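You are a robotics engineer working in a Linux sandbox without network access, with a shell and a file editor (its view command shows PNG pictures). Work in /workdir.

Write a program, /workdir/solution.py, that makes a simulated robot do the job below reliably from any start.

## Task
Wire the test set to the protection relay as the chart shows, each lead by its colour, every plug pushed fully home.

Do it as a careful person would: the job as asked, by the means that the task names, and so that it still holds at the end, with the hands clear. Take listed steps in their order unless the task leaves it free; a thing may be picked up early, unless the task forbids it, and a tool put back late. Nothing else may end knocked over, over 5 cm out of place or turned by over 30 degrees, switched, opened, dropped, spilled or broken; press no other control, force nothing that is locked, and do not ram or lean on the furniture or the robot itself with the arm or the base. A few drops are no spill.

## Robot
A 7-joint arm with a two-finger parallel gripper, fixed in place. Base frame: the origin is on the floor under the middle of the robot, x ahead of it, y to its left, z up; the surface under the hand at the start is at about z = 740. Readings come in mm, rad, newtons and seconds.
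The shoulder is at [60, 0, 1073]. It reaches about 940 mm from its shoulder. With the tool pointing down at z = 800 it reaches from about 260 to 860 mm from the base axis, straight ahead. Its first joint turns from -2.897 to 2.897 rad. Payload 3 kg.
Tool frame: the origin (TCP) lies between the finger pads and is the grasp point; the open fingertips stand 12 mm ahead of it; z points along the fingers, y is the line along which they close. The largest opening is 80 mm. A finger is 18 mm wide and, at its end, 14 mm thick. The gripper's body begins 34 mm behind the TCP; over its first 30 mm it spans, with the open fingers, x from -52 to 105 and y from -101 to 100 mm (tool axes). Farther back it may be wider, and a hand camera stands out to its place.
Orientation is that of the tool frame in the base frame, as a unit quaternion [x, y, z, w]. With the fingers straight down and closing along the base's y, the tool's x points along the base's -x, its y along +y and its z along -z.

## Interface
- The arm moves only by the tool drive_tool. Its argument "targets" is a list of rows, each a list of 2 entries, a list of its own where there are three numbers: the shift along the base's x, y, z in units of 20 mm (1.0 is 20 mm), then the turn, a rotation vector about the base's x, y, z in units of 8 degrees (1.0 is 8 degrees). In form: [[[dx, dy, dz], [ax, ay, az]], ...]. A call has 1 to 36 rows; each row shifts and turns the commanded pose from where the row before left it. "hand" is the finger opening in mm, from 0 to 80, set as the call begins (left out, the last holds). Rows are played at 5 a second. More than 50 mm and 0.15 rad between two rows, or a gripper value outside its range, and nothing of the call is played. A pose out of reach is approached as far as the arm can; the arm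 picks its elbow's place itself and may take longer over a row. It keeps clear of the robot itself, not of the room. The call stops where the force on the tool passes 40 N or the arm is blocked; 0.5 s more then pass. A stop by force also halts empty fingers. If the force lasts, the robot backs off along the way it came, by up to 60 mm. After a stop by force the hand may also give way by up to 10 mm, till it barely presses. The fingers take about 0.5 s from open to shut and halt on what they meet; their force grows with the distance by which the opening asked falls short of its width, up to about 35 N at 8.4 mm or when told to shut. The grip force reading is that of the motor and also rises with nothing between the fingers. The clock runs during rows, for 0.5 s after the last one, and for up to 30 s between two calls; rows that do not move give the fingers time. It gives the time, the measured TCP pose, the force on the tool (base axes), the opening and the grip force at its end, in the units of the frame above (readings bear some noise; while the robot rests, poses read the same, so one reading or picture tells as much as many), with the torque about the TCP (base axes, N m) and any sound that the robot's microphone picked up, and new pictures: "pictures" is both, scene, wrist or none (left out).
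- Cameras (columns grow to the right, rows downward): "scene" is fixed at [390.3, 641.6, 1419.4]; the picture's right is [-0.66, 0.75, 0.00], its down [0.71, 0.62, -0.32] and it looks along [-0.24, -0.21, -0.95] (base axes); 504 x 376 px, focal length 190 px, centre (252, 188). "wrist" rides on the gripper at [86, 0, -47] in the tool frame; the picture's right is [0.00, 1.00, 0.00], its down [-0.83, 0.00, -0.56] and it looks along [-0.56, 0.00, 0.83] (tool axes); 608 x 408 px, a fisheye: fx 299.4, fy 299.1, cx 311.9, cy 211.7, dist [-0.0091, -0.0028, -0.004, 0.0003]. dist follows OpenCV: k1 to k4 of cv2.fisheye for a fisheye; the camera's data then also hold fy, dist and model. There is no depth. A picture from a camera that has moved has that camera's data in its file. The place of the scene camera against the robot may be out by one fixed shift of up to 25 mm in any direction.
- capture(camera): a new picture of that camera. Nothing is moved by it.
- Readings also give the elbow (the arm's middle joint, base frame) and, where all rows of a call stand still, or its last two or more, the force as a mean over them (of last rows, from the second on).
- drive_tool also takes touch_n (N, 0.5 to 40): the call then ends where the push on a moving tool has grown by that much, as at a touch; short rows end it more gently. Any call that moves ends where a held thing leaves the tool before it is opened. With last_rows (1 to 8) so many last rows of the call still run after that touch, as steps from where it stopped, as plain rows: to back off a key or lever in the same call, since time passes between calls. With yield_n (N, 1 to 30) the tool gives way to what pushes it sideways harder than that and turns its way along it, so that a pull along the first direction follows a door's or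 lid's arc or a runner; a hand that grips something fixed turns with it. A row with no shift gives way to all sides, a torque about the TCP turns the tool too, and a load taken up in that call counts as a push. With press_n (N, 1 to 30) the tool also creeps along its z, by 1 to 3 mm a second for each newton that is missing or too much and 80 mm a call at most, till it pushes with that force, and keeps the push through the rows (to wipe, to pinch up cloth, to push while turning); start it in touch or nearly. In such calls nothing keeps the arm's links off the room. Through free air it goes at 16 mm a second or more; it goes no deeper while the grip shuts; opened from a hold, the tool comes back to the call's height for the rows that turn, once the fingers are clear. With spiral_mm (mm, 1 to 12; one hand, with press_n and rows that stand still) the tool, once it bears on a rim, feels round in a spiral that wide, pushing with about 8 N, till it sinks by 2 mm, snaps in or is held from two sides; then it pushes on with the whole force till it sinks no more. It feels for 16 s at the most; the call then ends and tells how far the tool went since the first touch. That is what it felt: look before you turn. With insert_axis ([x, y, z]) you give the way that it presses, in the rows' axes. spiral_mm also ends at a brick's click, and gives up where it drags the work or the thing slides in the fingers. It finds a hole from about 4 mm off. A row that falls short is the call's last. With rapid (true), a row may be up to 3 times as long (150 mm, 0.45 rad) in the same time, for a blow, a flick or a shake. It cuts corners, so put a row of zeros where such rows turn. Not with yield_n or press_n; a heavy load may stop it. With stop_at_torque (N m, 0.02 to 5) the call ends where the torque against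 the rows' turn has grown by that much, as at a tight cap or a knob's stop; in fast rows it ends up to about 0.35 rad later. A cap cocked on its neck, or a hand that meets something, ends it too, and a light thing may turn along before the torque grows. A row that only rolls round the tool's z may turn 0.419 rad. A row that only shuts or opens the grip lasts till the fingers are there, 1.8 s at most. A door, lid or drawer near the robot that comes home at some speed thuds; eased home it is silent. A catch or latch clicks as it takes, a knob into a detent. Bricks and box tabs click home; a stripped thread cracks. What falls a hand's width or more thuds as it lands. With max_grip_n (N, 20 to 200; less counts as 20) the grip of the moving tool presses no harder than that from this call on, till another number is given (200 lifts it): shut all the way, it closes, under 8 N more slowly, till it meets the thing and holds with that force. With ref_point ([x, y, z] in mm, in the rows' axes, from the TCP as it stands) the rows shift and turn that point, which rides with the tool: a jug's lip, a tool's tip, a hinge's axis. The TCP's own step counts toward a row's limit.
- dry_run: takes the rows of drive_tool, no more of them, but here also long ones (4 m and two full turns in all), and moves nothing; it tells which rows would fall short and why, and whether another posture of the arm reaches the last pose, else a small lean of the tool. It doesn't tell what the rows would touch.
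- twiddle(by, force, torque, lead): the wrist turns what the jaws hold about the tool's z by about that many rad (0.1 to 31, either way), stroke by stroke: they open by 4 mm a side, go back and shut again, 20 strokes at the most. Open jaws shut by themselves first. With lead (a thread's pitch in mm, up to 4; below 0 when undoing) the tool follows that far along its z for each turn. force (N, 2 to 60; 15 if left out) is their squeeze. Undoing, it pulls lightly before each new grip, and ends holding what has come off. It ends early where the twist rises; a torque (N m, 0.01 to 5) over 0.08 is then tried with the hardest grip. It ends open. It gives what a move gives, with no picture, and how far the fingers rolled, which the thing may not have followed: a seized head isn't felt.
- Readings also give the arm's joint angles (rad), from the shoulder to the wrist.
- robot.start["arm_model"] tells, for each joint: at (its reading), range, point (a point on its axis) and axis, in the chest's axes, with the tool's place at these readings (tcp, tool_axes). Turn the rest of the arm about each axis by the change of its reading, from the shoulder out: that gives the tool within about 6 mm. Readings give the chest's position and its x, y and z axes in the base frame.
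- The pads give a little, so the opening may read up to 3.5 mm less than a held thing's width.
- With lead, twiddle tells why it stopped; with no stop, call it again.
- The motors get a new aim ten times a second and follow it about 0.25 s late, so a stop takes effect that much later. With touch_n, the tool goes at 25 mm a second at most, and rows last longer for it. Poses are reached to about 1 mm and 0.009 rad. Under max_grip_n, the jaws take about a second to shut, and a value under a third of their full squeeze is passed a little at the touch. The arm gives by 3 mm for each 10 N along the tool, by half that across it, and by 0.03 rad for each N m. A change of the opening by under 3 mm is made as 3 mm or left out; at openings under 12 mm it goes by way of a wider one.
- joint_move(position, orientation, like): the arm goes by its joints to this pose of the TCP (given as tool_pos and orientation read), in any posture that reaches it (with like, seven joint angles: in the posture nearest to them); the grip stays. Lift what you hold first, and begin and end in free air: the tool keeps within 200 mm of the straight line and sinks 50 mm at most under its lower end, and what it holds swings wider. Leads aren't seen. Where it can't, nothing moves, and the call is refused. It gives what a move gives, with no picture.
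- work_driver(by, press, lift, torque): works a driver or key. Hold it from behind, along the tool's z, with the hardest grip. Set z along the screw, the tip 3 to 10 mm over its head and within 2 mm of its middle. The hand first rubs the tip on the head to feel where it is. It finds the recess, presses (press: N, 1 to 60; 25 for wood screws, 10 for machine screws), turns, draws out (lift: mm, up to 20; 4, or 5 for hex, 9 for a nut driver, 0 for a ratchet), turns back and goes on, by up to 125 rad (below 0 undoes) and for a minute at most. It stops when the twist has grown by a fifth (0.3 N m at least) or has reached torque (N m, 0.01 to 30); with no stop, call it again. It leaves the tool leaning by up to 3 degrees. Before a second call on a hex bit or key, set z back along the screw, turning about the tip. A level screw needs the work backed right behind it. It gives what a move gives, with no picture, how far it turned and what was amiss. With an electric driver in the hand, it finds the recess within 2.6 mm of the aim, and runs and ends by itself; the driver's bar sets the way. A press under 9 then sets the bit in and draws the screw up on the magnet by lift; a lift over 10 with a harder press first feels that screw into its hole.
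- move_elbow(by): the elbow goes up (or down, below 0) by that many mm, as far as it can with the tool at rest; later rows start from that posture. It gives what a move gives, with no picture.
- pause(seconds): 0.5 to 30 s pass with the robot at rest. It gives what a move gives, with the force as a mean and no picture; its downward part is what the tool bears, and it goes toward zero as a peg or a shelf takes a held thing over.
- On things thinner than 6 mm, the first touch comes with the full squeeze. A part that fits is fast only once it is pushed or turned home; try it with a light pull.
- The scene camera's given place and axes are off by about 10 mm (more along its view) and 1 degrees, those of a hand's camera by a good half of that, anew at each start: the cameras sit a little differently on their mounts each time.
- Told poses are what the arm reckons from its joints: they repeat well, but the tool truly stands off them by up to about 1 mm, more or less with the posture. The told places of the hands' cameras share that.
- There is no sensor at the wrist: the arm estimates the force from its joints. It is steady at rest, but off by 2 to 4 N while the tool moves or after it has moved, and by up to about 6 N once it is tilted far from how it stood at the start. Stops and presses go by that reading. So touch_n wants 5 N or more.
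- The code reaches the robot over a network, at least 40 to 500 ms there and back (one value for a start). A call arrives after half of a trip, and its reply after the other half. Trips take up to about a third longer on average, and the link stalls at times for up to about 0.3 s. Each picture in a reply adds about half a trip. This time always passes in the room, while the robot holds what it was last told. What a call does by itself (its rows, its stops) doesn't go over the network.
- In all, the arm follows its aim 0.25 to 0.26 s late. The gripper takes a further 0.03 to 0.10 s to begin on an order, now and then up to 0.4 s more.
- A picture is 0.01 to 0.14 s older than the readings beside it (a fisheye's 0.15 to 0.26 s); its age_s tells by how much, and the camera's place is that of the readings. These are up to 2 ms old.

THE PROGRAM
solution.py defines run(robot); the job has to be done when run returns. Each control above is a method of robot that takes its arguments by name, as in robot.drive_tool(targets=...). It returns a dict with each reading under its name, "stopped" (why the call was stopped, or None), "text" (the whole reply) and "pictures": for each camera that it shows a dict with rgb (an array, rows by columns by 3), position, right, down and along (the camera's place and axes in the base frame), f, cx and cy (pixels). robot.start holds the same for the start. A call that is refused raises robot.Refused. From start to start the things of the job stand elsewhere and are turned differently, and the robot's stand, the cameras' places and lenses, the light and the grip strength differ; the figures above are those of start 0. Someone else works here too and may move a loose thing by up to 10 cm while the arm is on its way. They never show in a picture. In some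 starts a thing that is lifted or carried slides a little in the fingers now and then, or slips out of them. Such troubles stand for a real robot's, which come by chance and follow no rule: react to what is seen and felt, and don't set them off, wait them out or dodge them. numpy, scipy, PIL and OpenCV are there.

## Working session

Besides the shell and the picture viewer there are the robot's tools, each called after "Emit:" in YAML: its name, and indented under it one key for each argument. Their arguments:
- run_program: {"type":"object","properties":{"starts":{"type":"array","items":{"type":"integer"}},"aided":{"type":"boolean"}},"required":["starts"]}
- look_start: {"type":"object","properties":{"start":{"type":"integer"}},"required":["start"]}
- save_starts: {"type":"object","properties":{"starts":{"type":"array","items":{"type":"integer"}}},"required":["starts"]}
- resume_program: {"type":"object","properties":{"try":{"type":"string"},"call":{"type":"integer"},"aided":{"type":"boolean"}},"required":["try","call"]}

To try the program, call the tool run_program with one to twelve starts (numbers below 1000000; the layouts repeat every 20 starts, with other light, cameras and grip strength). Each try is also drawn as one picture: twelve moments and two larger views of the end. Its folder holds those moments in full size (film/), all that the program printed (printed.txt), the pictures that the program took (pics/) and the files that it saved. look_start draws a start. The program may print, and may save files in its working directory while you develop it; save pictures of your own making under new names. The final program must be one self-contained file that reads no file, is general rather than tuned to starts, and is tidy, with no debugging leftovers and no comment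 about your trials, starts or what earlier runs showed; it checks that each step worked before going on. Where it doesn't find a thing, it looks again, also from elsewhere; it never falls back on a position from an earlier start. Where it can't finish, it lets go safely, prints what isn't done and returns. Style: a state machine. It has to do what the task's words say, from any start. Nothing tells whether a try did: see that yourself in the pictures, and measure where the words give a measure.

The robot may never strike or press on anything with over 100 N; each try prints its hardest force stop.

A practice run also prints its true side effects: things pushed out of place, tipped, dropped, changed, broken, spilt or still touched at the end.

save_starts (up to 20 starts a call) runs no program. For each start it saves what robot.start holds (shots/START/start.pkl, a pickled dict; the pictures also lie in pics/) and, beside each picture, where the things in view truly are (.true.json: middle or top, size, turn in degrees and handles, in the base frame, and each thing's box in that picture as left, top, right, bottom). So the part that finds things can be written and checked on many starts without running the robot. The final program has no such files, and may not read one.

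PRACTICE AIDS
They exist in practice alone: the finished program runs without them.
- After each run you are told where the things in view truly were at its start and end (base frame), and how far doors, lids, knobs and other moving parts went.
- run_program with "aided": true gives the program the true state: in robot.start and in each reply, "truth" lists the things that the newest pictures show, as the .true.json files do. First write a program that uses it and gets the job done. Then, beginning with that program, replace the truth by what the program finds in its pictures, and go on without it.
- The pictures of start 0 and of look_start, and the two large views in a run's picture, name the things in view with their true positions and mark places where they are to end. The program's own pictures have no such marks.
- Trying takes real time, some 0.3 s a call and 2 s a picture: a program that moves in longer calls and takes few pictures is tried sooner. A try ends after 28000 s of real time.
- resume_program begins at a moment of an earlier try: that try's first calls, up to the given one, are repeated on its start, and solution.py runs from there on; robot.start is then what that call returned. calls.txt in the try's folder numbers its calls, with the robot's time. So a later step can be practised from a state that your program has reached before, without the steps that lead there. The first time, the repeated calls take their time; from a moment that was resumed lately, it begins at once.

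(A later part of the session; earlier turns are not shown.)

```bash
cd /workdir; cat src/f_grasp.py src/f_plan.py src/g_arm.py
```

```text
# ---------------------------------------------------------------- choosing a grip

CAMERA_PLACE = np.array([86.3, 0.0, -47.3])     # in the tool's frame
TILT = 12.0             # the usual lean: lifts the hand's front over the cases, keeps the camera off the bench
HOME_DEPTH = 13.5       # from the panel to the middle of a plug that is fully home
CORD_LENGTH = 450.0
MOVE_COST = 7.0         # of a grip that only serves to move a plug to a better place
HAND_BODY = np.concatenate([
    grid([-24, 0, 24], np.linspace(-101, 101, 21), [-34]),
    grid([-30, 30], np.linspace(-101, 101, 11), [-60, -90]),
    grid([-52], [-30, 0, 30], [-55, -90]),
    grid([72, 96], [-18, 0, 18], [-40]), grid([106], [-18, 0, 18], [-54, -75])])


def fingertip_drop(tilt):
    """How far the fingers' lowest edge lies under the TCP."""
    return 12 * np.cos(np.radians(tilt)) + 9 * abs(np.sin(np.radians(tilt)))


def finger_points(gap):
    """Points on the outside of both fingers, in the tool's frame."""
    one = np.concatenate([grid([-9, 0, 9], [0, 7, 14], [12, 0]), grid([-10, 10], [12, 19, 26], [-16]),
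                          grid([-11, 11], [20, 29, 38], [-30])]) + [0, gap / 2, 0]
    return np.concatenate([one, one * [1, -1, 1]])


def seated_plug(colour, case, index):
    return Plug(colour, case.socket(index) - HOME_DEPTH * heading(case.yaw), case.yaw)


def same_plug(one, other):
    return other is not None and one.colour == other.colour and np.linalg.norm(one.centre - other.centre) < 11


def resting_spots(middle, step, front, back=-230.0):
    """A grid of places on the free part of the bench, between these distances ahead of the sockets."""
    return middle.at(*grid(np.arange(front, back, -step), np.arange(-300.0, 381.0, step), [PLUG_HALF - SOCKET_HEIGHT]).T)


@dataclass
class Grip:
    plug: Plug
    point: np.ndarray       # the place on the lead that comes between the fingers
    along: float            # how far that is along the lead from the plug's middle, toward its tip
    yaw: float
    tilt: float
    gap: float
    position: np.ndarray    # of the TCP
    cost: float
    direct: bool = False    # fit to put the plug in with
    pull_back: float = 0.0  # how far to draw the plug out from under cords before lifting it

    @property
    def axes(self):
        return hand_axes(self.yaw, self.tilt)

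    @property
    def on_cord(self):
        return self.along < PLUG_TAIL

    @property
    def widths(self):
        """The least and the most that the opening may read when the fingers hold what they should."""
        if self.on_cord:
            return 1.2, 5.2
        return (10.3, 12.8) if PLUG_REAR < self.along < PLUG_SHOULDER else (3.0, 12.8)


class Clutter:
    """What lies on the bench and sticks out of the cases, as far as the hand has to mind it."""

    def __init__(self, views, loose, seated, cases, bench, failed):
        self.views, self.loose, self.seated, self.cases, self.bench = views, loose, seated, cases, bench
        self.failed = failed
        self.middle = between(*cases)

    def cords_near(self, points, margin):
        """The places round these points (2 mm apart) over which there is a cord, each at the least height it can have.

        Gives them with their colours. Loose plugs are left out.
        """
        low, high = points.min(0) - margin, points.max(0) + margin
        places = grid(np.arange(low[0], high[0], 2.0), np.arange(low[1], high[1], 2.0), [self.bench])
        places = places[cdist(places[:, :2], points[:, :2]).min(1) < margin]
        cells = places[:, None] + np.outer([2.0, 6.0, 10.0, 14.0, 19.0, 24.0, 30.0, 36.0, 42.0], UP)
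        votes = steep_labels(self.views, cells)
        for plug in self.loose:
            if plug.match > 0 and plug.distance(points).min() < margin + 60:
                nearest = min(self.views, key=lambda view: np.linalg.norm(view.position - plug.centre))
                for view, vote in zip(self.views, votes):
                    mine = vote == plug.colour
                    rim = 2.0 * view.focal[0] / np.linalg.norm(view.position - plug.centre)
                    mine[mine] = outline_distance(view, plug.parts(), view.project(cells[mine])) < rim
                    vote[mine] = BARE if view is nearest else HIDDEN
        taken = (votes < BARE).any(0) & ~(votes == BARE).any(0)
        rows = np.flatnonzero(taken.any(1))
        levels = taken[rows].argmax(1)
        votes = votes[:, rows, levels]
        return cells[rows, levels], votes[(votes < BARE).argmax(0), np.arange(len(rows))]

    def clearance(self, position, axes, gap, without):
        """How far the hand, coming straight down to this pose, stays from the cases, the rack and the plugs."""
        points = position + np.concatenate([HAND_BODY, finger_points(gap)]) @ axes.T
        off_rack = (self.middle.local(points)[:, :2] - RACK_CORNER).max(1).min()
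        room = min(off_rack, *(case.distance(points).min() - 2.0 for case in self.cases))
        for plug in self.seated + self.loose:
            if np.linalg.norm(plug.centre - position) < 170 and not same_plug(plug, without):
                raised = points.copy()
                raised[:, 2] = np.maximum(points[:, 2], plug.centre[2])
                stiff_cord = 22.0 if plug.centre[2] > self.bench + 30 else 0.0
                room = min(room, plug.distance(raised, stiff_cord).min())
        return room

    def within_reach(self, point, yaw):
        turn = wrap(yaw - self.middle.yaw)
        return (-100 < turn < 150 and -110 < turn + wrap(self.middle.yaw - bearing(point)) < 170
                and 290 < np.linalg.norm(point[:2]) < 870)

    def grip_at(self, plug, point, along, yaw, tilt, gap, lowest, cords):
        """The grip whose fingertips come down to the height lowest, costed by what is in their way; None if none fits."""
        if not self.within_reach(point, yaw):
            return None
        axes = hand_axes(yaw, tilt)
        position = point + axes[:, 2] * (lowest + fingertip_drop(tilt) - point[2]) / axes[2, 2]
        room = self.clearance(position, axes, gap, plug)
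        if room < 0.5:
            return None
        x, y, _ = np.abs((cords - point) @ frame(yaw)).T
        height = cords[:, 2] - lowest
        beside = np.where(x < 11.5, y - gap / 2, np.inf)
        trodden = 0.3 if point[2] < self.bench + 2 * CORD_RADIUS + 0.5 else np.where(height > 7, 0.2, 0.05)
        weights = np.select([beside < 0.5, beside < 14, beside < 4 + 0.85 * height], [0.5, trodden, 0.05])
        cost = (weights.sum() + max(0.0, 3 - room) + 0.06 * abs(tilt - TILT) + 0.01 * abs(wrap(yaw - self.middle.yaw))
                + sum(8.0 for place in self.failed if np.linalg.norm(place - point) < 9))
        return Grip(plug, point, along, yaw, tilt, gap, position, cost)

    def plug_grips(self, plug):
        """The ways to take a lying plug itself, the best first."""
        cords, _ = self.cords_near(plug.at(np.array([-25.0, 0.0, 25.0])), 52.0)
        on_plug = (cords - plug.centre) @ frame(plug.yaw)
        across = on_plug[(np.abs(on_plug[:, 1]) < 4) & (on_plug[:, 0] < PLUG_TIP + 2), 0]
        flat = plug.centre[2] < self.bench + PLUG_HALF + 6.5 and abs(plug.pitch) < 9
        found = []
        places = [*product((-10.0, -13.0, -7.0, -4.0, -1.0, 4.0, -18.0, -26.0, 21.0), (0, -8, 8, -16, 16, -25, 25)),
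                  *product((-5.0,), (-35, 35, -45, 45))]
        for (along, skew), backward, (tilt, play) in product(places, (0, 180), ((TILT, 8.0), (TILT, 5.0), (20.0, 7.0))):
            width = 2 * PLUG_HALF if -29 < along < 20 else 8.0
            gap = width / np.cos(np.radians(skew)) + 20 * np.tan(np.radians(abs(skew))) + play
            point = plug.at(along)
            lowest = max(self.bench, point[2] - PLUG_HALF - 3) + 0.8
            grip = self.grip_at(plug, point, along, wrap(plug.yaw + skew + backward), tilt, gap, lowest, cords)
            if grip:
                ahead = across[across > along]
                grip.direct = flat and -13 <= along <= -1 and not backward
                grip.pull_back = PLUG_TIP + 8 - ahead.min() if len(ahead) > 2 else 0.0
                grip.cost += 0.003 * skew ** 2 + 0.02 * abs(skew) + 0.3 * (8 - play) + 0.03 * grip.pull_back
                grip.cost += 0.12 * abs(along + 9) if grip.direct else MOVE_COST + 0.05 * abs(along + 4)
                found.append(grip)
        return sorted(found, key=lambda grip: grip.cost)

    def cord_grips(self, plug, cord, lengths):
        """The ways to take the cord that leads to a plug. lengths: how far each of its points is from the plug."""
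        if len(cord) < 5:
            return []
        cords, colours = self.cords_near(cord, 50.0)
        seen = np.sum([labels_at(view, cord) == plug.colour for view in self.views], 0)
        found = []
        for i in range(1, len(cord) - 2, 2):
            if seen[i - 1:i + 2].min() < 2 or cord[i, 2] > self.bench + 28:
                continue
            itself = (colours == plug.colour) & (cdist(cords[:, :2], cord[max(i - 4, 0):i + 5, :2]).min(1) < 4.4)
            others = cords[~itself & (np.linalg.norm(cords - cord[i], axis=1) < 70)]
            way = bearing(cord[max(i - 2, 0)] - cord[i + 2])
            lowest = max(self.bench - 0.5, cord[i, 2] - 9)
            for backward, skew, tilt in product((0, 180), (0, -20, 20), (6.0, 16.0)):
                grip = self.grip_at(plug, cord[i], PLUG_TAIL - lengths[i], wrap(way + skew + backward), tilt,
                                    13 + 0.35 * abs(skew), lowest, others)
                if grip:
                    grip.cost += MOVE_COST + 1.5 + 0.05 * abs(skew) + 0.02 * lengths[i]
                    found.append(grip)
        return found

    def grips(self, plug, partner):
        """All ways to take hold of a loose plug, the best first. partner: the lead's other plug, if that is known."""
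        found = self.plug_grips(plug) if plug.match > 0 else []
        if not found or found[0].cost > MOVE_COST + 1.5:
            if plug.match > 0:
                cord = trace_cord(self.views, plug, self.bench, 220.0)
                found += self.cord_grips(plug, cord, CORD_STEP * np.arange(len(cord)))
            if partner is not None and min([grip.cost for grip in found], default=np.inf) > MOVE_COST + 5:
                cord = trace_cord(self.views, partner, self.bench, CORD_LENGTH - 60)
                lengths = CORD_LENGTH - CORD_STEP * np.arange(len(cord))
                found += self.cord_grips(plug, cord[lengths < 250][::-1], lengths[lengths < 250][::-1])
        return sorted(found, key=lambda grip: grip.cost)

    def resting_place(self, grip, start, partner, wired, coming):
        """Where to take the gripped point from start, and the hand's yaw there, to leave the plug free to be picked up.

        A plug that is held by its cord trails behind. partner: the lead's other plug, if that is known.
        wired, coming: the drapes of the leads that are wired, and of those that will be before this one.
        """
        plug, middle = grip.plug, self.middle
        targets = resting_spots(middle, 12.0, -84.0, 30.0 - WORK_DEPTH)
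        targets[:, 2] = self.bench + (CORD_RADIUS if grip.on_cord else PLUG_HALF)
        shifts = np.linalg.norm((targets - start)[:, :2], axis=1)
        if grip.on_cord:
            span = np.linalg.norm((plug.centre - grip.point)[:2])
            ways = (plug.centre - targets) * [1, 1, 0]
            pulled = np.linalg.norm(ways, axis=1) - span
            yaws = np.degrees(np.arctan2(ways[:, 1], ways[:, 0]))
            hands = middle.yaw + np.clip(wrap(grip.yaw - middle.yaw) + wrap(yaws - bearing(plug.centre - grip.point)), -80, 120)
            costs = 0.3 * np.maximum(35 - pulled, 0) + 0.04 * (shifts - pulled)
        else:
            span = -grip.along
            backward = abs(wrap(grip.yaw - plug.yaw)) > 90
            hands = np.full(len(targets), middle.yaw + 125.0 * backward)
            yaws = hands + 180.0 * backward
            costs = 0.1 * np.maximum(-230 - middle.local(targets)[:, 0], 0)
            costs += 6.0 * sum(drape.encloses(grip.point) & ~drape.encloses(targets) for drape in wired)
        centres = targets + span * heading(yaws)
        ahead, left, _ = middle.local(centres).T
        costs += (0.015 * shifts + 0.2 * np.maximum(ahead + np.where(np.abs(left) < 330, 120, 90), 0)
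                  + 0.3 * np.maximum(-290 - ahead, 0) + 0.05 * np.maximum(np.abs(wrap(yaws - middle.yaw)) - 60, 0)
                  + 0.5 * np.maximum(310 - np.linalg.norm(targets[:, :2], axis=1), 0)
                  + 1.5 * sum(drape.hindrance(centres - 8.0 * heading(yaws)) for drape in wired + coming))
        for other in self.loose:
            side = middle.local(other.centre)[1]
            costs += 1.2 * (other.colour != plug.colour) * ((left - side) * (middle.local(plug.centre)[1] - side) < 0)
        if any(same_plug(other, partner) for other in self.seated):
            costs += 0.3 * np.maximum(np.linalg.norm(targets - partner.centre, axis=1) - CORD_LENGTH - grip.along + 30, 0)
        best = np.argsort(costs)[:300]
        cords, colours = self.cords_near(centres[best], 45.0)
        cords = cords[colours != plug.colour]
        if partner is not None:
            cords = np.concatenate([cords] + 5 * [trace_cord(self.views, partner, self.bench, 100.0)])
        for i in best:
            x, y, _ = ((cords - centres[i]) @ frame(yaws[i])).T
            costs[i] += 0.08 * np.sum((np.abs(x + 8) < 18) & (np.abs(y) < 27)) + 0.06 * np.sum((np.abs(x) < 35) & (np.abs(y) < 8))
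            costs[i] += 50 * (self.clearance(targets[i] + 9 * UP, hand_axes(hands[i], grip.tilt), 24.0, plug) < 3)
            costs[i] += sum(20 for other in self.loose if not same_plug(other, plug)
                            and other.distance(centres[i] + np.outer([-25, -10, 5, 25], heading(yaws[i]))).min() < 24)
        i = best[costs[best].argmin()]
        return targets[i], hands[i]


# ---------------------------------------------------------------- the order of the leads

def ramp(value, zero, one):
    return np.clip((value - zero) / (one - zero), 0.0, 1.0)


def blocked_by(home, points):
    """How much (0 to 1) a seated plug keeps the hand's wide body from coming down to these points."""
    ahead, left, _ = np.moveaxis((points - home.centre) @ home.axes, -1, 0)
    return ramp(ahead, -90.0, -62.0) * ramp(np.abs(left), 120.0, 95.0)


class Drape:
    """How a wired lead lies: straight out of both plugs, then in a V with its tip toward the robot."""
    STIFF, LEG = 25.0, 192.0

    def __init__(self, homes, middle):
        self.homes, self.middle = homes, middle
        right, left = sorted((middle.local(home.at(PLUG_TAIL - self.STIFF))[:2] for home in homes), key=lambda p: p[1])
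        depth = np.sqrt(max(self.LEG ** 2 - np.sum((left - right) ** 2) / 4, 0.0))
        tip = (left + right) / 2 - [depth, 0.0]
        self.line = np.concatenate([np.linspace(right, tip, 24), np.linspace(tip, left, 24)])

    def encloses(self, points):
        ahead, left, _ = np.moveaxis(self.middle.local(points), -1, 0)
        return ahead > np.interp(left, self.line[:, 1], self.line[:, 0], np.inf, np.inf)

    def hindrance(self, points):
        """How much it is in the way of taking plugs at these points: round them, over them or beside the hand."""
        distances = cdist(self.middle.local(points)[:, :2], self.line).min(1)
        return (0.6 * self.encloses(points) + 2.0 * ramp(distances, 36.0, 16.0)
                + 3.0 * np.max([blocked_by(home, points) for home in self.homes], 0))


def plan_order(loose, drapes, wired, move_costs, covered, begun):
    """The order in which the loose leads hinder each other least, and the plugs that had better be moved before.

    covered[a, b]: lead b lies on lead a. The leads that are begun come first.
    """
    leads = sorted({plug.colour for plug in loose})
    points, spots = np.array([plug.at(-8.0) for plug in loose]), resting_spots(drapes[0].middle, 20.0, -120.0)
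    ranks = np.array(list(permutations(range(len(leads)))))
    before = ranks[:, :, None] < ranks[:, None, :]
    earlier = before[:, :, [leads.index(plug.colour) for plug in loose]].swapaxes(1, 2).astype(float)
    as_they_lie = (earlier * np.transpose([drapes[c].hindrance(points) for c in leads])).sum(2)
    at_spots = earlier @ [drapes[c].hindrance(spots) for c in leads] + sum(drape.hindrance(spots) for drape in wired)
    if_moved = move_costs + (at_spots + 0.01 * cdist(points[:, :2], spots[:, :2])).min(2)
    costs = (np.minimum(as_they_lie, if_moved).sum(1) + 0.05 * as_they_lie.sum(1)
             + 2.0 * (before * covered[np.ix_(leads, leads)]).sum((1, 2)) + 100 * ranks @ np.isin(leads, begun))
    best = costs.argmin()
    return ([leads[i] for i in ranks[best].argsort()],
            [plug for plug, gain in zip(loose, as_they_lie[best] - if_moved[best]) if gain > 0])


def second_trouble(first, home, second):
    """What seating a lead's first plug at home does to its second: (wherever that lies, for its nearness to the cases)."""
    ahead, left, _ = (second.at(-8.0) - home.centre) @ home.axes
    from_first = (second.centre - first.centre) @ home.axes[:, 1]
    swept_over = left * from_first < 0
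    swung_round = ramp(abs(left), 150.0, 280.0) * ramp(ahead, -115.0, -65.0)
    return (4.0 * ramp(abs(left), 50.0, 25.0) + 2.0 * swept_over + 0.006 * abs(left),
            3.0 * (blocked_by(home, second.at(-8.0)) + swung_round))

# ---------------------------------------------------------------- the arm

STILL = [[0.0, 0.0, 0.0], [0.0, 0.0, 0.0]]


class Arm:
    """Straight moves of the tool through given poses, and the newest readings."""

    def __init__(self, robot):
        self.robot = robot
        self.reply = robot.start

    @property
    def position(self):
        return np.array(self.reply["tool_pos"], float)

    @property
    def axes(self):
        return Rotation.from_quat(self.reply["orientation"]).as_matrix()

    @property
    def gap(self):
        return self.reply["finger_gap"]

    def drive(self, rows, **options):
        self.reply = self.robot.drive_tool(targets=rows, **options)
        return not self.reply["stopped"]

    def rows_to(self, poses, step):
        position, axes, rows = self.position, self.axes, []
        for goal, goal_axes in poses:
            goal_axes = axes if goal_axes is None else goal_axes
            shift = goal - position
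            turn = Rotation.from_matrix(goal_axes @ axes.T).as_rotvec(degrees=True)
            count = int(np.ceil(max(np.linalg.norm(shift) / step, np.linalg.norm(turn) / 7.5, 1)))
            rows += [[(shift / count / 20).tolist(), (turn / count / 8).tolist()]] * count
            position, axes = goal, goal_axes
        return rows

    def move(self, *poses, step=40.0, settle=0, **options):
        """Go through the poses (position, axes or None) at step mm a row. True if the tool got there."""
        rows = self.rows_to(poses, step) + [STILL] * settle
        while len(rows) > 36:
            if not self.drive(rows[:30], **{k: v for k, v in options.items() if k != "pictures"}):
                return False
            rows = rows[30:]
        return self.drive(rows, **options) and np.linalg.norm(self.position - poses[-1][0]) < 4

    def swing_to(self, position, axes):
        """Go by the joints, in free air, into the posture with the elbow up."""
        turn = np.radians(bearing(position))
        roll = np.radians(-wrap(bearing(axes[:, 1]) - 90 - bearing(position)))
        try:
            self.reply = self.robot.joint_move(position=position.tolist(), like=[turn, 0.3, 0.0, 2.1, 0.0, 0.7, roll],
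                                               orientation=Rotation.from_matrix(axes).as_quat().tolist())
        except self.robot.Refused:
            self.move((position, axes))

    def elbow_astray(self):
        joints = self.reply["joint angles"]
        return abs(joints[2]) > 0.7 or abs(wrap(np.degrees(joints[0]) - bearing(self.position))) > 40

    def heard(self, sound):
        return any(line.startswith("heard") and sound in line for line in self.reply["text"].splitlines())

    def push(self, way, force, **options):
        """Press along way with this force. True if something snapped in."""
        self.drive([STILL] * 9, press_n=force, insert_axis=way.tolist(), **options)
        return self.heard("snap")

    def set_gap(self, gap):
        self.drive([STILL] * 2, hand=gap)

    def picture_from(self, *poses, **options):
        self.move(*poses, settle=2, pictures="wrist", **options)
        if self.reply["stopped"] or "wrist" not in (self.reply.get("pictures") or {}):
            self.reply = {**self.reply, **self.robot.capture(camera="wrist")}
        return self.reply["pictures"]["wrist"]
```

```bash
cd /workdir; head -c 28000 src/h_job.py
```

```text
# ---------------------------------------------------------------- the job

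TEST_SET, RELAY = 0, 1
CASE_NAMES = ("test set", "relay")
MAX_STATES = 700
CARRY_HEIGHT = 88.0     # of a carried plug over the bench: above the seated ones
PUSH = 29.0             # N


def note(*words):
    pass


class Wiring:
    """The state machine. Each state is a method that does one step, checks it and returns the next state."""

    def __init__(self, robot):
        self.arm = Arm(robot)
        self.mount = np.zeros(6)
        self.bench = BENCH_Z
        self.cases = None
        self.calibrations = 0
        self.socket_views = []
        self.tops = []              # for each case a view of its top and its place at that time
        self.located = False        # the cases were measured, and nothing has been touched since
        self.sockets = {}           # (colour, case) -> socket index
        self.seated = set()         # (colour, case)
        self.faults = [0.0] * len(COLOURS)
        self.moves = [0] * len(COLOURS)
        self.patience = 8.0         # faults after which a lead is left until the others are done
        self.failed = []            # places at which a grip came to nothing
        self.doubtful = []          # seated plugs that are to be pressed again
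        self.views = []
        self.loose = []
        self.order = []             # in which the loose leads are to be wired
        self.grip = None
        self.goal = None            # (colour, case) of the plug in work
        self.holding = False
        self.held = None            # the held plug's middle and axis in the tool's frame
        self.problem = None

    def run(self):
        state = self.search
        for _ in range(MAX_STATES):
            note(state.__name__)
            state = state()
            if state is None:
                return
        self.problem = "it took too many steps"
        self.finish()

    # ------------------------------------------------------------ looking

    @property
    def middle(self):
        return between(*self.cases)

    def look(self, camera, yaw, tilt, **options):
        """A picture with the camera at this place, which is well above the cases."""
        axes = hand_axes(yaw, tilt)
        position = camera - axes @ CAMERA_PLACE
        position[:2] *= min(1.0, 790.0 / np.linalg.norm(position[:2]))
        self.rise()
        if self.arm.elbow_astray() and min(position[2], self.arm.position[2]) > self.bench + 185:
            self.arm.swing_to(position, axes)
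        return View(self.arm.picture_from((position, axes), **options), self.mount)

    def look_down(self, spot, height):
        view = self.look(spot * [1, 1, 0] + (self.bench + height) * UP, self.middle.yaw, -15.0)
        view.labels = label_pixels(view, self.cases, (self.arm.position, self.arm.axes), self.arm.gap)
        return view

    def look_at_top(self, case):
        return self.look(case.at(-70.0, 0.0, 245.0), case.yaw, -15.0)

    def rise(self, height=112.0):
        """Take the fingers straight up until they are above the cases."""
        missing = self.bench + height - self.arm.position[2]
        if missing > 5:
            self.arm.move((self.arm.position + missing * UP, None), step=30.0)

    def region(self, centre, ahead, left):
        """A grid of points at the height of a lying plug, round a centre."""
        ahead, left = np.meshgrid(np.arange(*ahead, 2.0), np.arange(*left, 2.0), indexing="ij")
        return Case(centre, self.middle.yaw).at(ahead, left, self.bench + PLUG_HALF - centre[2])

    def clutter(self):
        seated = [self.plug_at_home(end) for end in self.seated]
        return Clutter(self.views, self.loose, seated, self.cases, self.bench, self.failed)

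    def plug_at_home(self, end):
        return seated_plug(end[0], self.cases[end[1]], self.sockets[end])

    def drapes(self):
        return [Drape([self.plug_at_home((colour, which)) for which in (TEST_SET, RELAY)], self.middle)
                for colour in range(len(COLOURS))]

    def wired_drapes(self):
        return [drape for colour, drape in enumerate(self.drapes()) if not self.open_ends(colour)]

    def open_ends(self, colour):
        return [(colour, which) for which in (TEST_SET, RELAY) if (colour, which) not in self.seated]

    def seated_end(self, colour):
        return next((self.plug_at_home(end) for end in self.seated if end[0] == colour), None)

    def partner(self, plug):
        """The other plug of the same lead, if it is known."""
        return self.seated_end(plug.colour) or next((p for p in self.loose if p.colour == plug.colour and p is not plug), None)

    def fault(self, colour, what, weight=1.0):
        self.faults[colour] += weight
        print(f"{COLOURS[colour]} lead: {what}")

    # ------------------------------------------------------------ getting to know the bench

    def search(self):
        """Find both instruments, from the start's picture or by looking round."""
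        test_set = find_test_set(View(self.arm.reply["pictures"]["wrist"], self.mount))
        start = bearing(self.arm.position)
        for reach, yaw in product((360.0, 460.0), sorted(range(-80, 81, 40), key=lambda y: abs(y - start))):
            if test_set is None:
                test_set = find_test_set(self.look(reach * heading(yaw) + (self.bench + 290) * UP, yaw, 15.0, hand=80))
            if test_set is not None:
                for left in (-140.0, -280.0, 140.0):
                    view = self.look(test_set.at(-220.0, left, 200.0), test_set.yaw, 12.0, hand=80)
                    test_set = find_test_set(view) or test_set
                    relay = find_relay(view, test_set)
                    if relay is not None:
                        self.cases = [test_set, relay]
                        return self.calibrate
                test_set = None
        self.problem = "the test set and the relay were not found"
        return self.finish

    def calibrate(self):
        """See the sockets with the hand turned in several ways; that gives their places and the camera's."""
        self.calibrations += 1
        self.socket_views = []
        for which, left, turn, tilt in ((0, -70, 30, 28), (0, 70, -30, 5), (1, 0, 0, 30), (1, 70, -30, 10), (1, -70, 30, 0)):
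            camera = self.cases[which].at(-130.0 - 10 * self.calibrations, left, 105.0 if tilt > 20 else 135.0)
            self.socket_views.append(self.look(camera, self.cases[which].yaw + turn, tilt))
        mount, cases, error = calibrate(self.socket_views, self.cases, self.mount)
        note(mount.round(2), error)
        if error < 0.8:
            self.mount, self.cases = mount, cases
            self.bench = cases[0].centre[2] - SOCKET_HEIGHT
            self.tops = [(self.look_at_top(case), case) for case in cases]
            return self.read_chart
        if self.calibrations < 4:
            return self.search
        self.problem = "the sockets could not be measured"
        return self.finish

    def read_chart(self):
        """The chart names a relay terminal for each colour; on the test set a lead goes to the ring of its colour."""
        middle, relay = self.middle, self.cases[RELAY]
        numerals = relay_numerals(self.socket_views[2], relay)
        for ahead, left in ((-50, 0), (-90, 0), (-50, -80), (-50, 80), (-130, 0)):
            view = self.look(middle.at(ahead, left, 220.0), middle.yaw, 45.0)
            terminals = match_numerals(chart_numerals(view, middle.yaw), numerals)
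            if terminals is not None:
                for colour, terminal in enumerate(terminals):
                    self.sockets[colour, TEST_SET], self.sockets[colour, RELAY] = colour, terminal
                print("chart:", ", ".join(f"{name} to {t + 1}" for name, t in zip(COLOURS, terminals)))
                return self.touch_bench
            numerals = relay_numerals(self.look(relay.at(-150.0 + ahead / 5, left / 4, 105.0), relay.yaw, 30.0), relay)
        self.problem = "the chart could not be read"
        return self.finish

    def touch_bench(self):
        """Feel the bench at a bare spot: that fixes all heights better than the pictures can."""
        middle = self.middle
        self.arm.set_gap(0)
        self.views = [self.look_down(middle.at(-190.0, left, 0.0), 270.0) for left in (-130.0, 130.0)]
        spots = self.region(middle.centre, (-220, -110), (-310, 340))
        bare = (steep_labels(self.views, spots - 4 * UP) == BARE).any(0)
        room = cv2.distanceTransform(np.pad(bare, 1).astype(np.uint8), cv2.DIST_L2, 3)[1:-1, 1:-1]
        spot = spots[np.unravel_index(room.argmax(), room.shape)] * [1, 1, 0] + (self.bench + fingertip_drop(TILT)) * UP
        axes = hand_axes(middle.yaw, TILT)
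        if self.come_down(spot + 12 * UP, axes, 0.0) < 4:
            self.arm.move((spot - 6 * UP, axes), step=2.0, touch_n=6)
        felt = self.arm.position[2] - fingertip_drop(TILT)
        note(f"bench seen {self.bench:.1f} felt {felt:.1f}", self.arm.reply["contact_force"])
        if self.arm.reply["stopped"] and abs(felt - self.bench) < 4:
            self.bench = felt
            tops = [view for view, _ in self.tops]
            self.mount, self.cases, _ = calibrate(self.socket_views + tops + self.views, self.cases, self.mount, felt)
            self.tops = list(zip(tops, self.cases))
        self.rise()
        return self.survey

    def relocate(self):
        """Find both cases again by the look of their tops: they are not fixed to the bench."""
        self.cases = list(self.cases)
        for which, top in enumerate(self.tops):
            for _ in range(3):
                before = self.cases[which]
                self.cases[which] = find_again(self.look_at_top(before), before, *top) or before
                note(which, top[1].local(self.cases[which].centre).round(1), round(self.cases[which].yaw - top[1].yaw, 1))
                if np.abs(self.cases[which].corners() - before.corners()).max() < 6:
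                    break
        self.located = True
        return self.survey

    # ------------------------------------------------------------ choosing the next plug

    def survey(self):
        """Look over the bench for the loose plugs, and check that the cases stand where they did."""
        wanted = [c for c in range(len(COLOURS)) if self.open_ends(c) and self.faults[c] < self.patience]
        if not wanted:
            return self.inspect if self.located else self.relocate
        middle = self.middle
        region = self.region(middle.centre, (-WORK_DEPTH, CASE_DEPTH), (-WORK_HALF_WIDTH, WORK_HALF_WIDTH))
        first = [(-160, 260), (-195, 0), (-240, -240)][::1 if middle.local(self.arm.position)[1] > 0 else -1]
        aside = 25.0 * heading(137.0 * sum(self.faults))
        self.views = []
        for places in (first, [(-130, -130), (-300, 130)], [(-70, 380), (-110, 130), (-320, -130), (-100, -360)]):
            self.views += [self.look_down(middle.at(ahead, left, 0.0) + aside * (places is not first), 270.0)
                           for ahead, left in places]
            if places is first and not self.located and self.cases_moved():
                return self.relocate
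            self.loose = [plug for c in wanted for plug in find_plugs(self.views, c, region, len(self.open_ends(c)))]
            if len(self.loose) == sum(len(self.open_ends(c)) for c in wanted):
                break
        self.loose += self.hidden_plugs(wanted)
        if self.loose:
            return self.choose
        for colour in wanted:
            self.fault(colour, "it is not to be seen", 3.0)
        return self.survey

    def cases_moved(self):
        for which, case in enumerate(self.cases):
            free = [index for end, index in self.sockets.items() if end[1] == which and end not in self.seated]
            if free and has_moved(self.views, case, free, which == TEST_SET):
                return True
        return False

    def hidden_plugs(self, colours):
        """A plug that cannot be seen is taken to lie where its cord is lost from sight."""
        hidden = []
        for colour in colours:
            known = [plug for plug in self.loose + [self.seated_end(colour)] if plug and plug.colour == colour]
            if len(known) == 1:
                cord = trace_cord(self.views, known[0], self.bench, CORD_LENGTH)
                way = bearing(cord[-1] - cord[max(len(cord) - 6, 0)])
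                hidden.append(Plug(colour, cord[-1] + (CORD_LENGTH + 35 - CORD_STEP * len(cord)) * heading(way), way))
        return hidden

    def choose(self):
        """Take up the next lead of the best order, but first move the plugs that it would come to lie over."""
        clutter, drapes, wired = self.clutter(), self.drapes(), self.wired_drapes()
        points = np.array([plug.at(-8.0) for plug in self.loose])
        move_costs = (np.array([self.move_cost(plug) for plug in self.loose])
                      + 2.0 * (sum(drape.hindrance(points) for drape in wired) > 1.0))
        begun = [colour for colour in range(len(COLOURS)) if len(self.open_ends(colour)) == 1]
        self.order, to_move = plan_order(self.loose, drapes, wired, move_costs, self.covered_leads(), begun)
        colour = self.order[0]
        note(" ".join(f"{COLOURS[p.colour]}{'*' * any(p is q for q in to_move)}({self.middle.local(p.centre)[0]:.0f},{self.middle.local(p.centre)[1]:.0f},{wrap(p.yaw - self.middle.yaw):.0f},{p.match:.2f})" for p in self.loose), [COLOURS[c] for c in self.order])
        choices = [(grip.cost, grip, None) for plug in to_move if drapes[colour].hindrance(plug.at([-8.0]))[0] > 0.3
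                   for grip in clutter.grips(plug, self.partner(plug))[:1]] or self.lead_choices(colour, clutter)
        if not choices:
            self.fault(colour, "no place was found at which it can be taken", 3.0)
            return self.survey
        _, self.grip, self.goal = min(choices, key=lambda choice: choice[0])
        return self.look_closely

    def move_cost(self, plug):
        """What it costs to move a plug out of the way: more each time, so that the moving comes to an end."""
        return 1.0 + 1.5 * max(self.moves[plug.colour] - 2, 0) + self.faults[plug.colour] + 100 * (plug.match == 0)

    def lead_choices(self, colour, clutter):
        """(cost, grip, end) for each way to go on with a lead; end is None where a plug is only to be moved."""
        grips = [grip for plug in self.loose if plug.colour == colour for grip in clutter.grips(plug, self.partner(plug))[:1]]
        choices = []
        for grip, end in product(grips, self.open_ends(colour)):
            second = next((other for other in grips if other is not grip), None)
            if second is None:
                choices.append((grip.cost + 0.006 * np.linalg.norm(grip.point - self.plug_at_home(end).centre), grip, end))
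                continue
            anyhow, for_nearness = second_trouble(grip.plug, self.plug_at_home(end), second.plug)
            choices.append((grip.cost + anyhow + for_nearness, grip, end))
            if self.middle.local(second.plug.centre)[0] > -105:
                choices.append((grip.cost + anyhow + 0.3 + self.move_cost(second.plug), second, None))
        return choices

    def covered_leads(self):
        """covered[a, b]: lead b lies on lead a, and nearer to a's plugs than a lies on b, if it does."""
        first = np.full((len(COLOURS), len(COLOURS)), np.inf)
        for plug in self.loose:
            if plug.match > 0:
                cord = trace_cord(self.views, plug, self.bench, 220.0)
                for upper, along in covers(self.views, plug.colour, cord).items():
                    first[plug.colour, upper] = min(first[plug.colour, upper], along)
        return first < first.T

    def look_closely(self):
        """From straight above: measure the chosen plug and what lies round it."""
        seen, spot = self.grip.plug, self.grip.point
        view = self.look_down(spot, 190.0)
        self.views.append(view)
        plug, measured = seen, seen.match > 0 and np.linalg.norm(seen.centre - spot) < 90
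        if measured:
            plug = settle_plug(self.views, seen, self.partner(seen), most=4)
            measured = outline_match([view], plug) > 0.55
            if not measured and not self.grip.on_cord:
                self.fault(seen.colour, "its plug is not where it was seen")
                self.failed.append(spot)
                return self.survey
            self.loose = [plug if other is seen else other for other in self.loose]
        grips = [grip for grip in self.clutter().grips(plug, self.partner(plug))
                 if (measured or grip.on_cord) and np.linalg.norm(grip.point - spot) < 120]
        if not grips:
            self.fault(seen.colour, "there is no room for the hand at its plug")
            self.failed.append(spot)
            return self.survey
        self.grip = grips[0]
        g = self.grip
        note(COLOURS[plug.colour], self.goal, self.middle.local(plug.centre).round(1), f"yaw {wrap(plug.yaw - self.middle.yaw):.0f} pitch {plug.pitch:.0f} match {plug.match:.2f}",
             f"along {g.along} skew {wrap(g.yaw - plug.yaw):.0f} tilt {g.tilt} gap {g.gap:.0f} cost {g.cost:.1f} pull {g.pull_back:.0f}")
        return self.grasp

    # ------------------------------------------------------------ handling a plug

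    def come_down(self, position, axes, gap):
        """Lower the open fingers gently to a pose. Gives how far above it they stopped."""
        self.arm.move((position * [1, 1, 0] + (self.bench + 112) * UP, axes), hand=gap)
        if not self.arm.reply["stopped"]:
            self.arm.move((position, axes), step=5.0, touch_n=8)
        return float(np.linalg.norm(self.arm.position - position))

    def withdraw(self):
        """Leave upward and toward the cases, where a cord that clings to the fingers slackens and falls off."""
        arm, middle = self.arm, self.middle
        self.located = False
        for _ in range(4):
            ahead, left, up = middle.local(arm.position)
            arm.move((middle.at(ahead, left, max(up, 55.0)), None), (middle.at(max(ahead, -60.0), left, 180.0), None),
                     step=15.0, touch_n=10)
            if not arm.reply["stopped"]:
                return
            pull = np.array(arm.reply["contact_force"], float)
            note("hooked", (pull @ middle.axes).round(1), middle.local(arm.position).round())
            slack = arm.position + 30 * pull / max(np.linalg.norm(pull), 1.0)
            slack[2] = max(slack[2], min(arm.position[2], self.bench + 112))
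            arm.move((slack, hand_axes(bearing(arm.axes[:, 1]) - 90, 30.0) if slack[2] > self.bench + 100 else None),
                     step=5.0, touch_n=15, hand=min(arm.gap + 10, 80.0))

    def grasp(self):
        """Come down round the plug or its cord, shut, and check the width of what is held."""
        arm, grip, plug = self.arm, self.grip, self.grip.plug
        short = self.come_down(grip.position, grip.axes, grip.gap)
        note("short", round(short, 1), "gap", arm.gap, arm.reply["contact_force"])
        if short > 5.5:
            self.fault(plug.colour, "the hand met something on its way down")
            self.failed.append(grip.point)
            self.withdraw()
            return self.survey
        arm.set_gap(0)
        note("shut", arm.gap)
        if not grip.widths[0] < arm.gap < grip.widths[1]:
            self.fault(plug.colour, f"the fingers shut to {arm.gap:.0f} mm, not on the lead alone")
            self.failed.append(grip.point)
            return self.let_go
        self.holding = True
        if not (grip.direct and self.goal):
            return self.put_down
        # Heights are seen less well than places, so a plug that seems barely raised is taken to lie flat.
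        trust = 0.0 if plug.centre[2] < self.bench + PLUG_HALF + 1.8 and abs(plug.pitch) < 3 else 0.7
        pinch = grip.point - (1 - trust) * (grip.point[2] - self.bench - PLUG_HALF) * UP
        way = frame(grip.yaw, trust * plug.pitch)[:, 0]
        self.held = ((pinch - grip.along * way - arm.position) @ arm.axes * [1, 0, 1], way @ arm.axes)
        return self.carry

    def pose_for(self, centre, yaw):
        """The tool's pose that brings the held plug's middle to this place, the plug level if the hand can lean so."""
        middle, way = self.held
        axes = hand_axes(yaw, np.clip(np.degrees(np.arctan2(way[2], -way[0])), 9.0, 24.0))
        return centre - axes @ middle, axes

    def allowed_pull(self):
        """How hard the held lead may be pulled (N): gently at first, harder once it has been caught."""
        return min(11.0 + 3.0 * self.faults[self.grip.plug.colour], 22.0)

    def lift(self, height):
        """Draw the held plug out from under cords. Gives the poses that then take it up and away from the cases."""
        arm, grip, middle = self.arm, self.grip, self.middle
        if grip.pull_back:
            raised = arm.position + 6 * UP
            arm.move((raised, None), (raised - grip.pull_back * heading(grip.plug.yaw), None), step=6.0, touch_n=10)
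            grip.pull_back = 0.0
        position = arm.position * [1, 1, 0] + (self.bench + height) * UP
        too_near = middle.local(position)[0] + 85
        return [(position, None)] + [(position - too_near * middle.axes[:, 0], None)] * bool(too_near > 0)

    def carry(self):
        """Bring the plug over the seated ones and down in front of its socket."""
        arm, home = self.arm, self.plug_at_home(self.goal)
        above = self.pose_for(home.at(-45.0) + (CARRY_HEIGHT - SOCKET_HEIGHT) * UP, home.yaw)
        arrived = (arm.move(*self.lift(above[0][2] - self.bench), above, step=20.0, touch_n=self.allowed_pull())
                   and arm.move(self.pose_for(home.at(-27.0), home.yaw), step=5.0, touch_n=12))
        note("gap", arm.gap, arm.reply["contact_force"])
        if arm.gap < self.grip.widths[0]:
            self.fault(home.colour, "the plug slipped in the fingers")
            return self.put_down if arm.gap > 1.2 else self.let_go
        if not arrived:
            self.fault(home.colour, "the plug could not be brought to its socket")
            return self.put_down
        return self.insert

    def insert(self):
        """Feel the plug into its socket and push it until it snaps home."""
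        arm, home = self.arm, self.plug_at_home(self.goal)
        goal, axes = self.pose_for(home.centre, home.yaw)
        way = heading(home.yaw)
        arm.move((goal, axes), step=4.0, touch_n=6)
        first = (arm.position - goal) @ home.axes
        snapped = arm.heard("snap")
        if (arm.position - goal) @ way < -14:
            snapped = arm.push(way, PUSH, spiral_mm=6) or snapped
        for _ in range(2):
            if not snapped and (arm.position - goal) @ way > -16:
                snapped = arm.push(way, PUSH)
        depth = (arm.position - goal) @ way
        note("touch", first.round(1), "end", ((arm.position - goal) @ home.axes).round(1), "snap", snapped, "gap", arm.gap, arm.reply["contact_force"])
        if snapped and depth > -13:
            self.seated.add(self.goal)
            return self.let_go
        self.fault(home.colour, "the plug did not go home")
        arm.move((arm.position - max(depth + 34, 10) * way, None), step=5.0)
        return self.put_down

    def put_down(self):
        """Lay the held plug on a free spot, or drag it there by its cord."""
        arm, grip = self.arm, self.grip
        colour = grip.plug.colour
        coming = [self.drapes()[other] for other in self.order[:self.order.index(colour)]]
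        target, yaw = self.clutter().resting_place(grip, arm.position, self.partner(grip.plug), self.wired_drapes(), coming)
        note("to", self.middle.local(target).round(), round(yaw - self.middle.yaw))
        axes = hand_axes(yaw, grip.tilt)
        lowest = self.bench + 1.5 + fingertip_drop(grip.tilt)
        position = target + axes[:, 2] * (lowest - target[2]) / axes[2, 2]
        if grip.on_cord:
            arm.move((arm.position + 15 * UP, None), ((arm.position + position) / 2 + 40 * UP, axes),
                     (position + 15 * UP, axes), step=10.0, touch_n=self.allowed_pull())
        else:
            short_hop = arm.position[2] < self.bench + 40 and np.linalg.norm(position - arm.position) < 100
            height = 55.0 if short_hop else CARRY_HEIGHT
            arm.move(*self.lift(height), (position * [1, 1, 0] + (self.bench + height) * UP, axes),
                     (position + 25 * UP, axes), step=15.0, touch_n=self.allowed_pull())
        note("left", (arm.position - position).round(), arm.gap, arm.reply["contact_force"])
        arm.move((arm.position * [1, 1, 0] + lowest * UP, None), step=5.0, touch_n=6)
        self.moves[colour] += 1
        self.faults[colour] += 0.5 * (self.moves[colour] > 3)
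        return self.let_go

    def let_go(self):
        self.arm.set_gap(max(self.arm.gap + 9.5, 14.0))
        self.holding = False
        self.withdraw()
        return self.survey

    # ------------------------------------------------------------ the end

    def inspect(self):
        """Look along both rows from above, and note the plugs that are not plainly home."""
        self.doubtful = []
        for which, case in enumerate(self.cases):
            views = [self.look_down(case.at(-50.0, left, 0.0), 200.0) for left in (55.0, -55.0)]
            for end in sorted(end for end in self.seated if end[1] == which):
                home = self.plug_at_home(end)
                fit = fit_plug(views, home, np.array([[*home.axes[:, 0], 0, 0], [*home.axes[:, 1], 0, 0]]), [0.05, 0.5])
                out = (home.centre - fit.centre) @ home.axes[:, 0]
                note(end, round(out, 1), round(fit.match, 2))
                if out > 1.5 or fit.match < 0.7:
                    self.doubtful.append((end, float(np.clip(out, 0.0, 6.0))))
        return self.press

    def press(self):
        """Take hold of a doubtful plug in its socket and push it home; if it is not there, it is loose again."""
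        if not self.doubtful:
            return self.review
        arm = self.arm
        end, out = self.doubtful.pop()
        home = self.plug_at_home(end)
        position = home.at(-12.0 - out / 2) + (fingertip_drop(TILT) - PLUG_HALF + 0.8) * UP
        short = self.come_down(position, hand_axes(home.yaw, TILT), 21.0)
        if short < 6:
            arm.set_gap(0)
            if arm.gap > 9:
                note("pressed", end, arm.push(heading(home.yaw), PUSH), ((arm.position - position) @ home.axes).round(1))
            else:
                self.fault(end[0], "its plug has come out again")
                self.seated.remove(end)
        self.let_go()
        return self.press

    def review(self):
        """Go back to the leads that are not done, unless they have failed too often."""
        self.patience = 20.0
        if any(self.open_ends(c) and self.faults[c] < self.patience for c in range(len(COLOURS))):
            self.failed = []
            return self.survey
        return self.finish

    def finish(self):
        """Leave the hand empty and clear of the work, and say what is not done."""
        if self.holding:
            self.put_down()
            self.let_go()
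        self.rise(200.0)
        missing = [f"{name} lead at the {CASE_NAMES[which]}" for colour, name in enumerate(COLOURS)
                   for which in (TEST_SET, RELAY) if (colour, which) not in self.seated]
        if missing:
            print("Not done:", "; ".join(missing) + (f" ({self.problem})" if self.problem else ""))
        else:
            print("All six leads are wired as the chart shows, every plug home.")
        return None


def run(robot):
    Wiring(robot).run()
```

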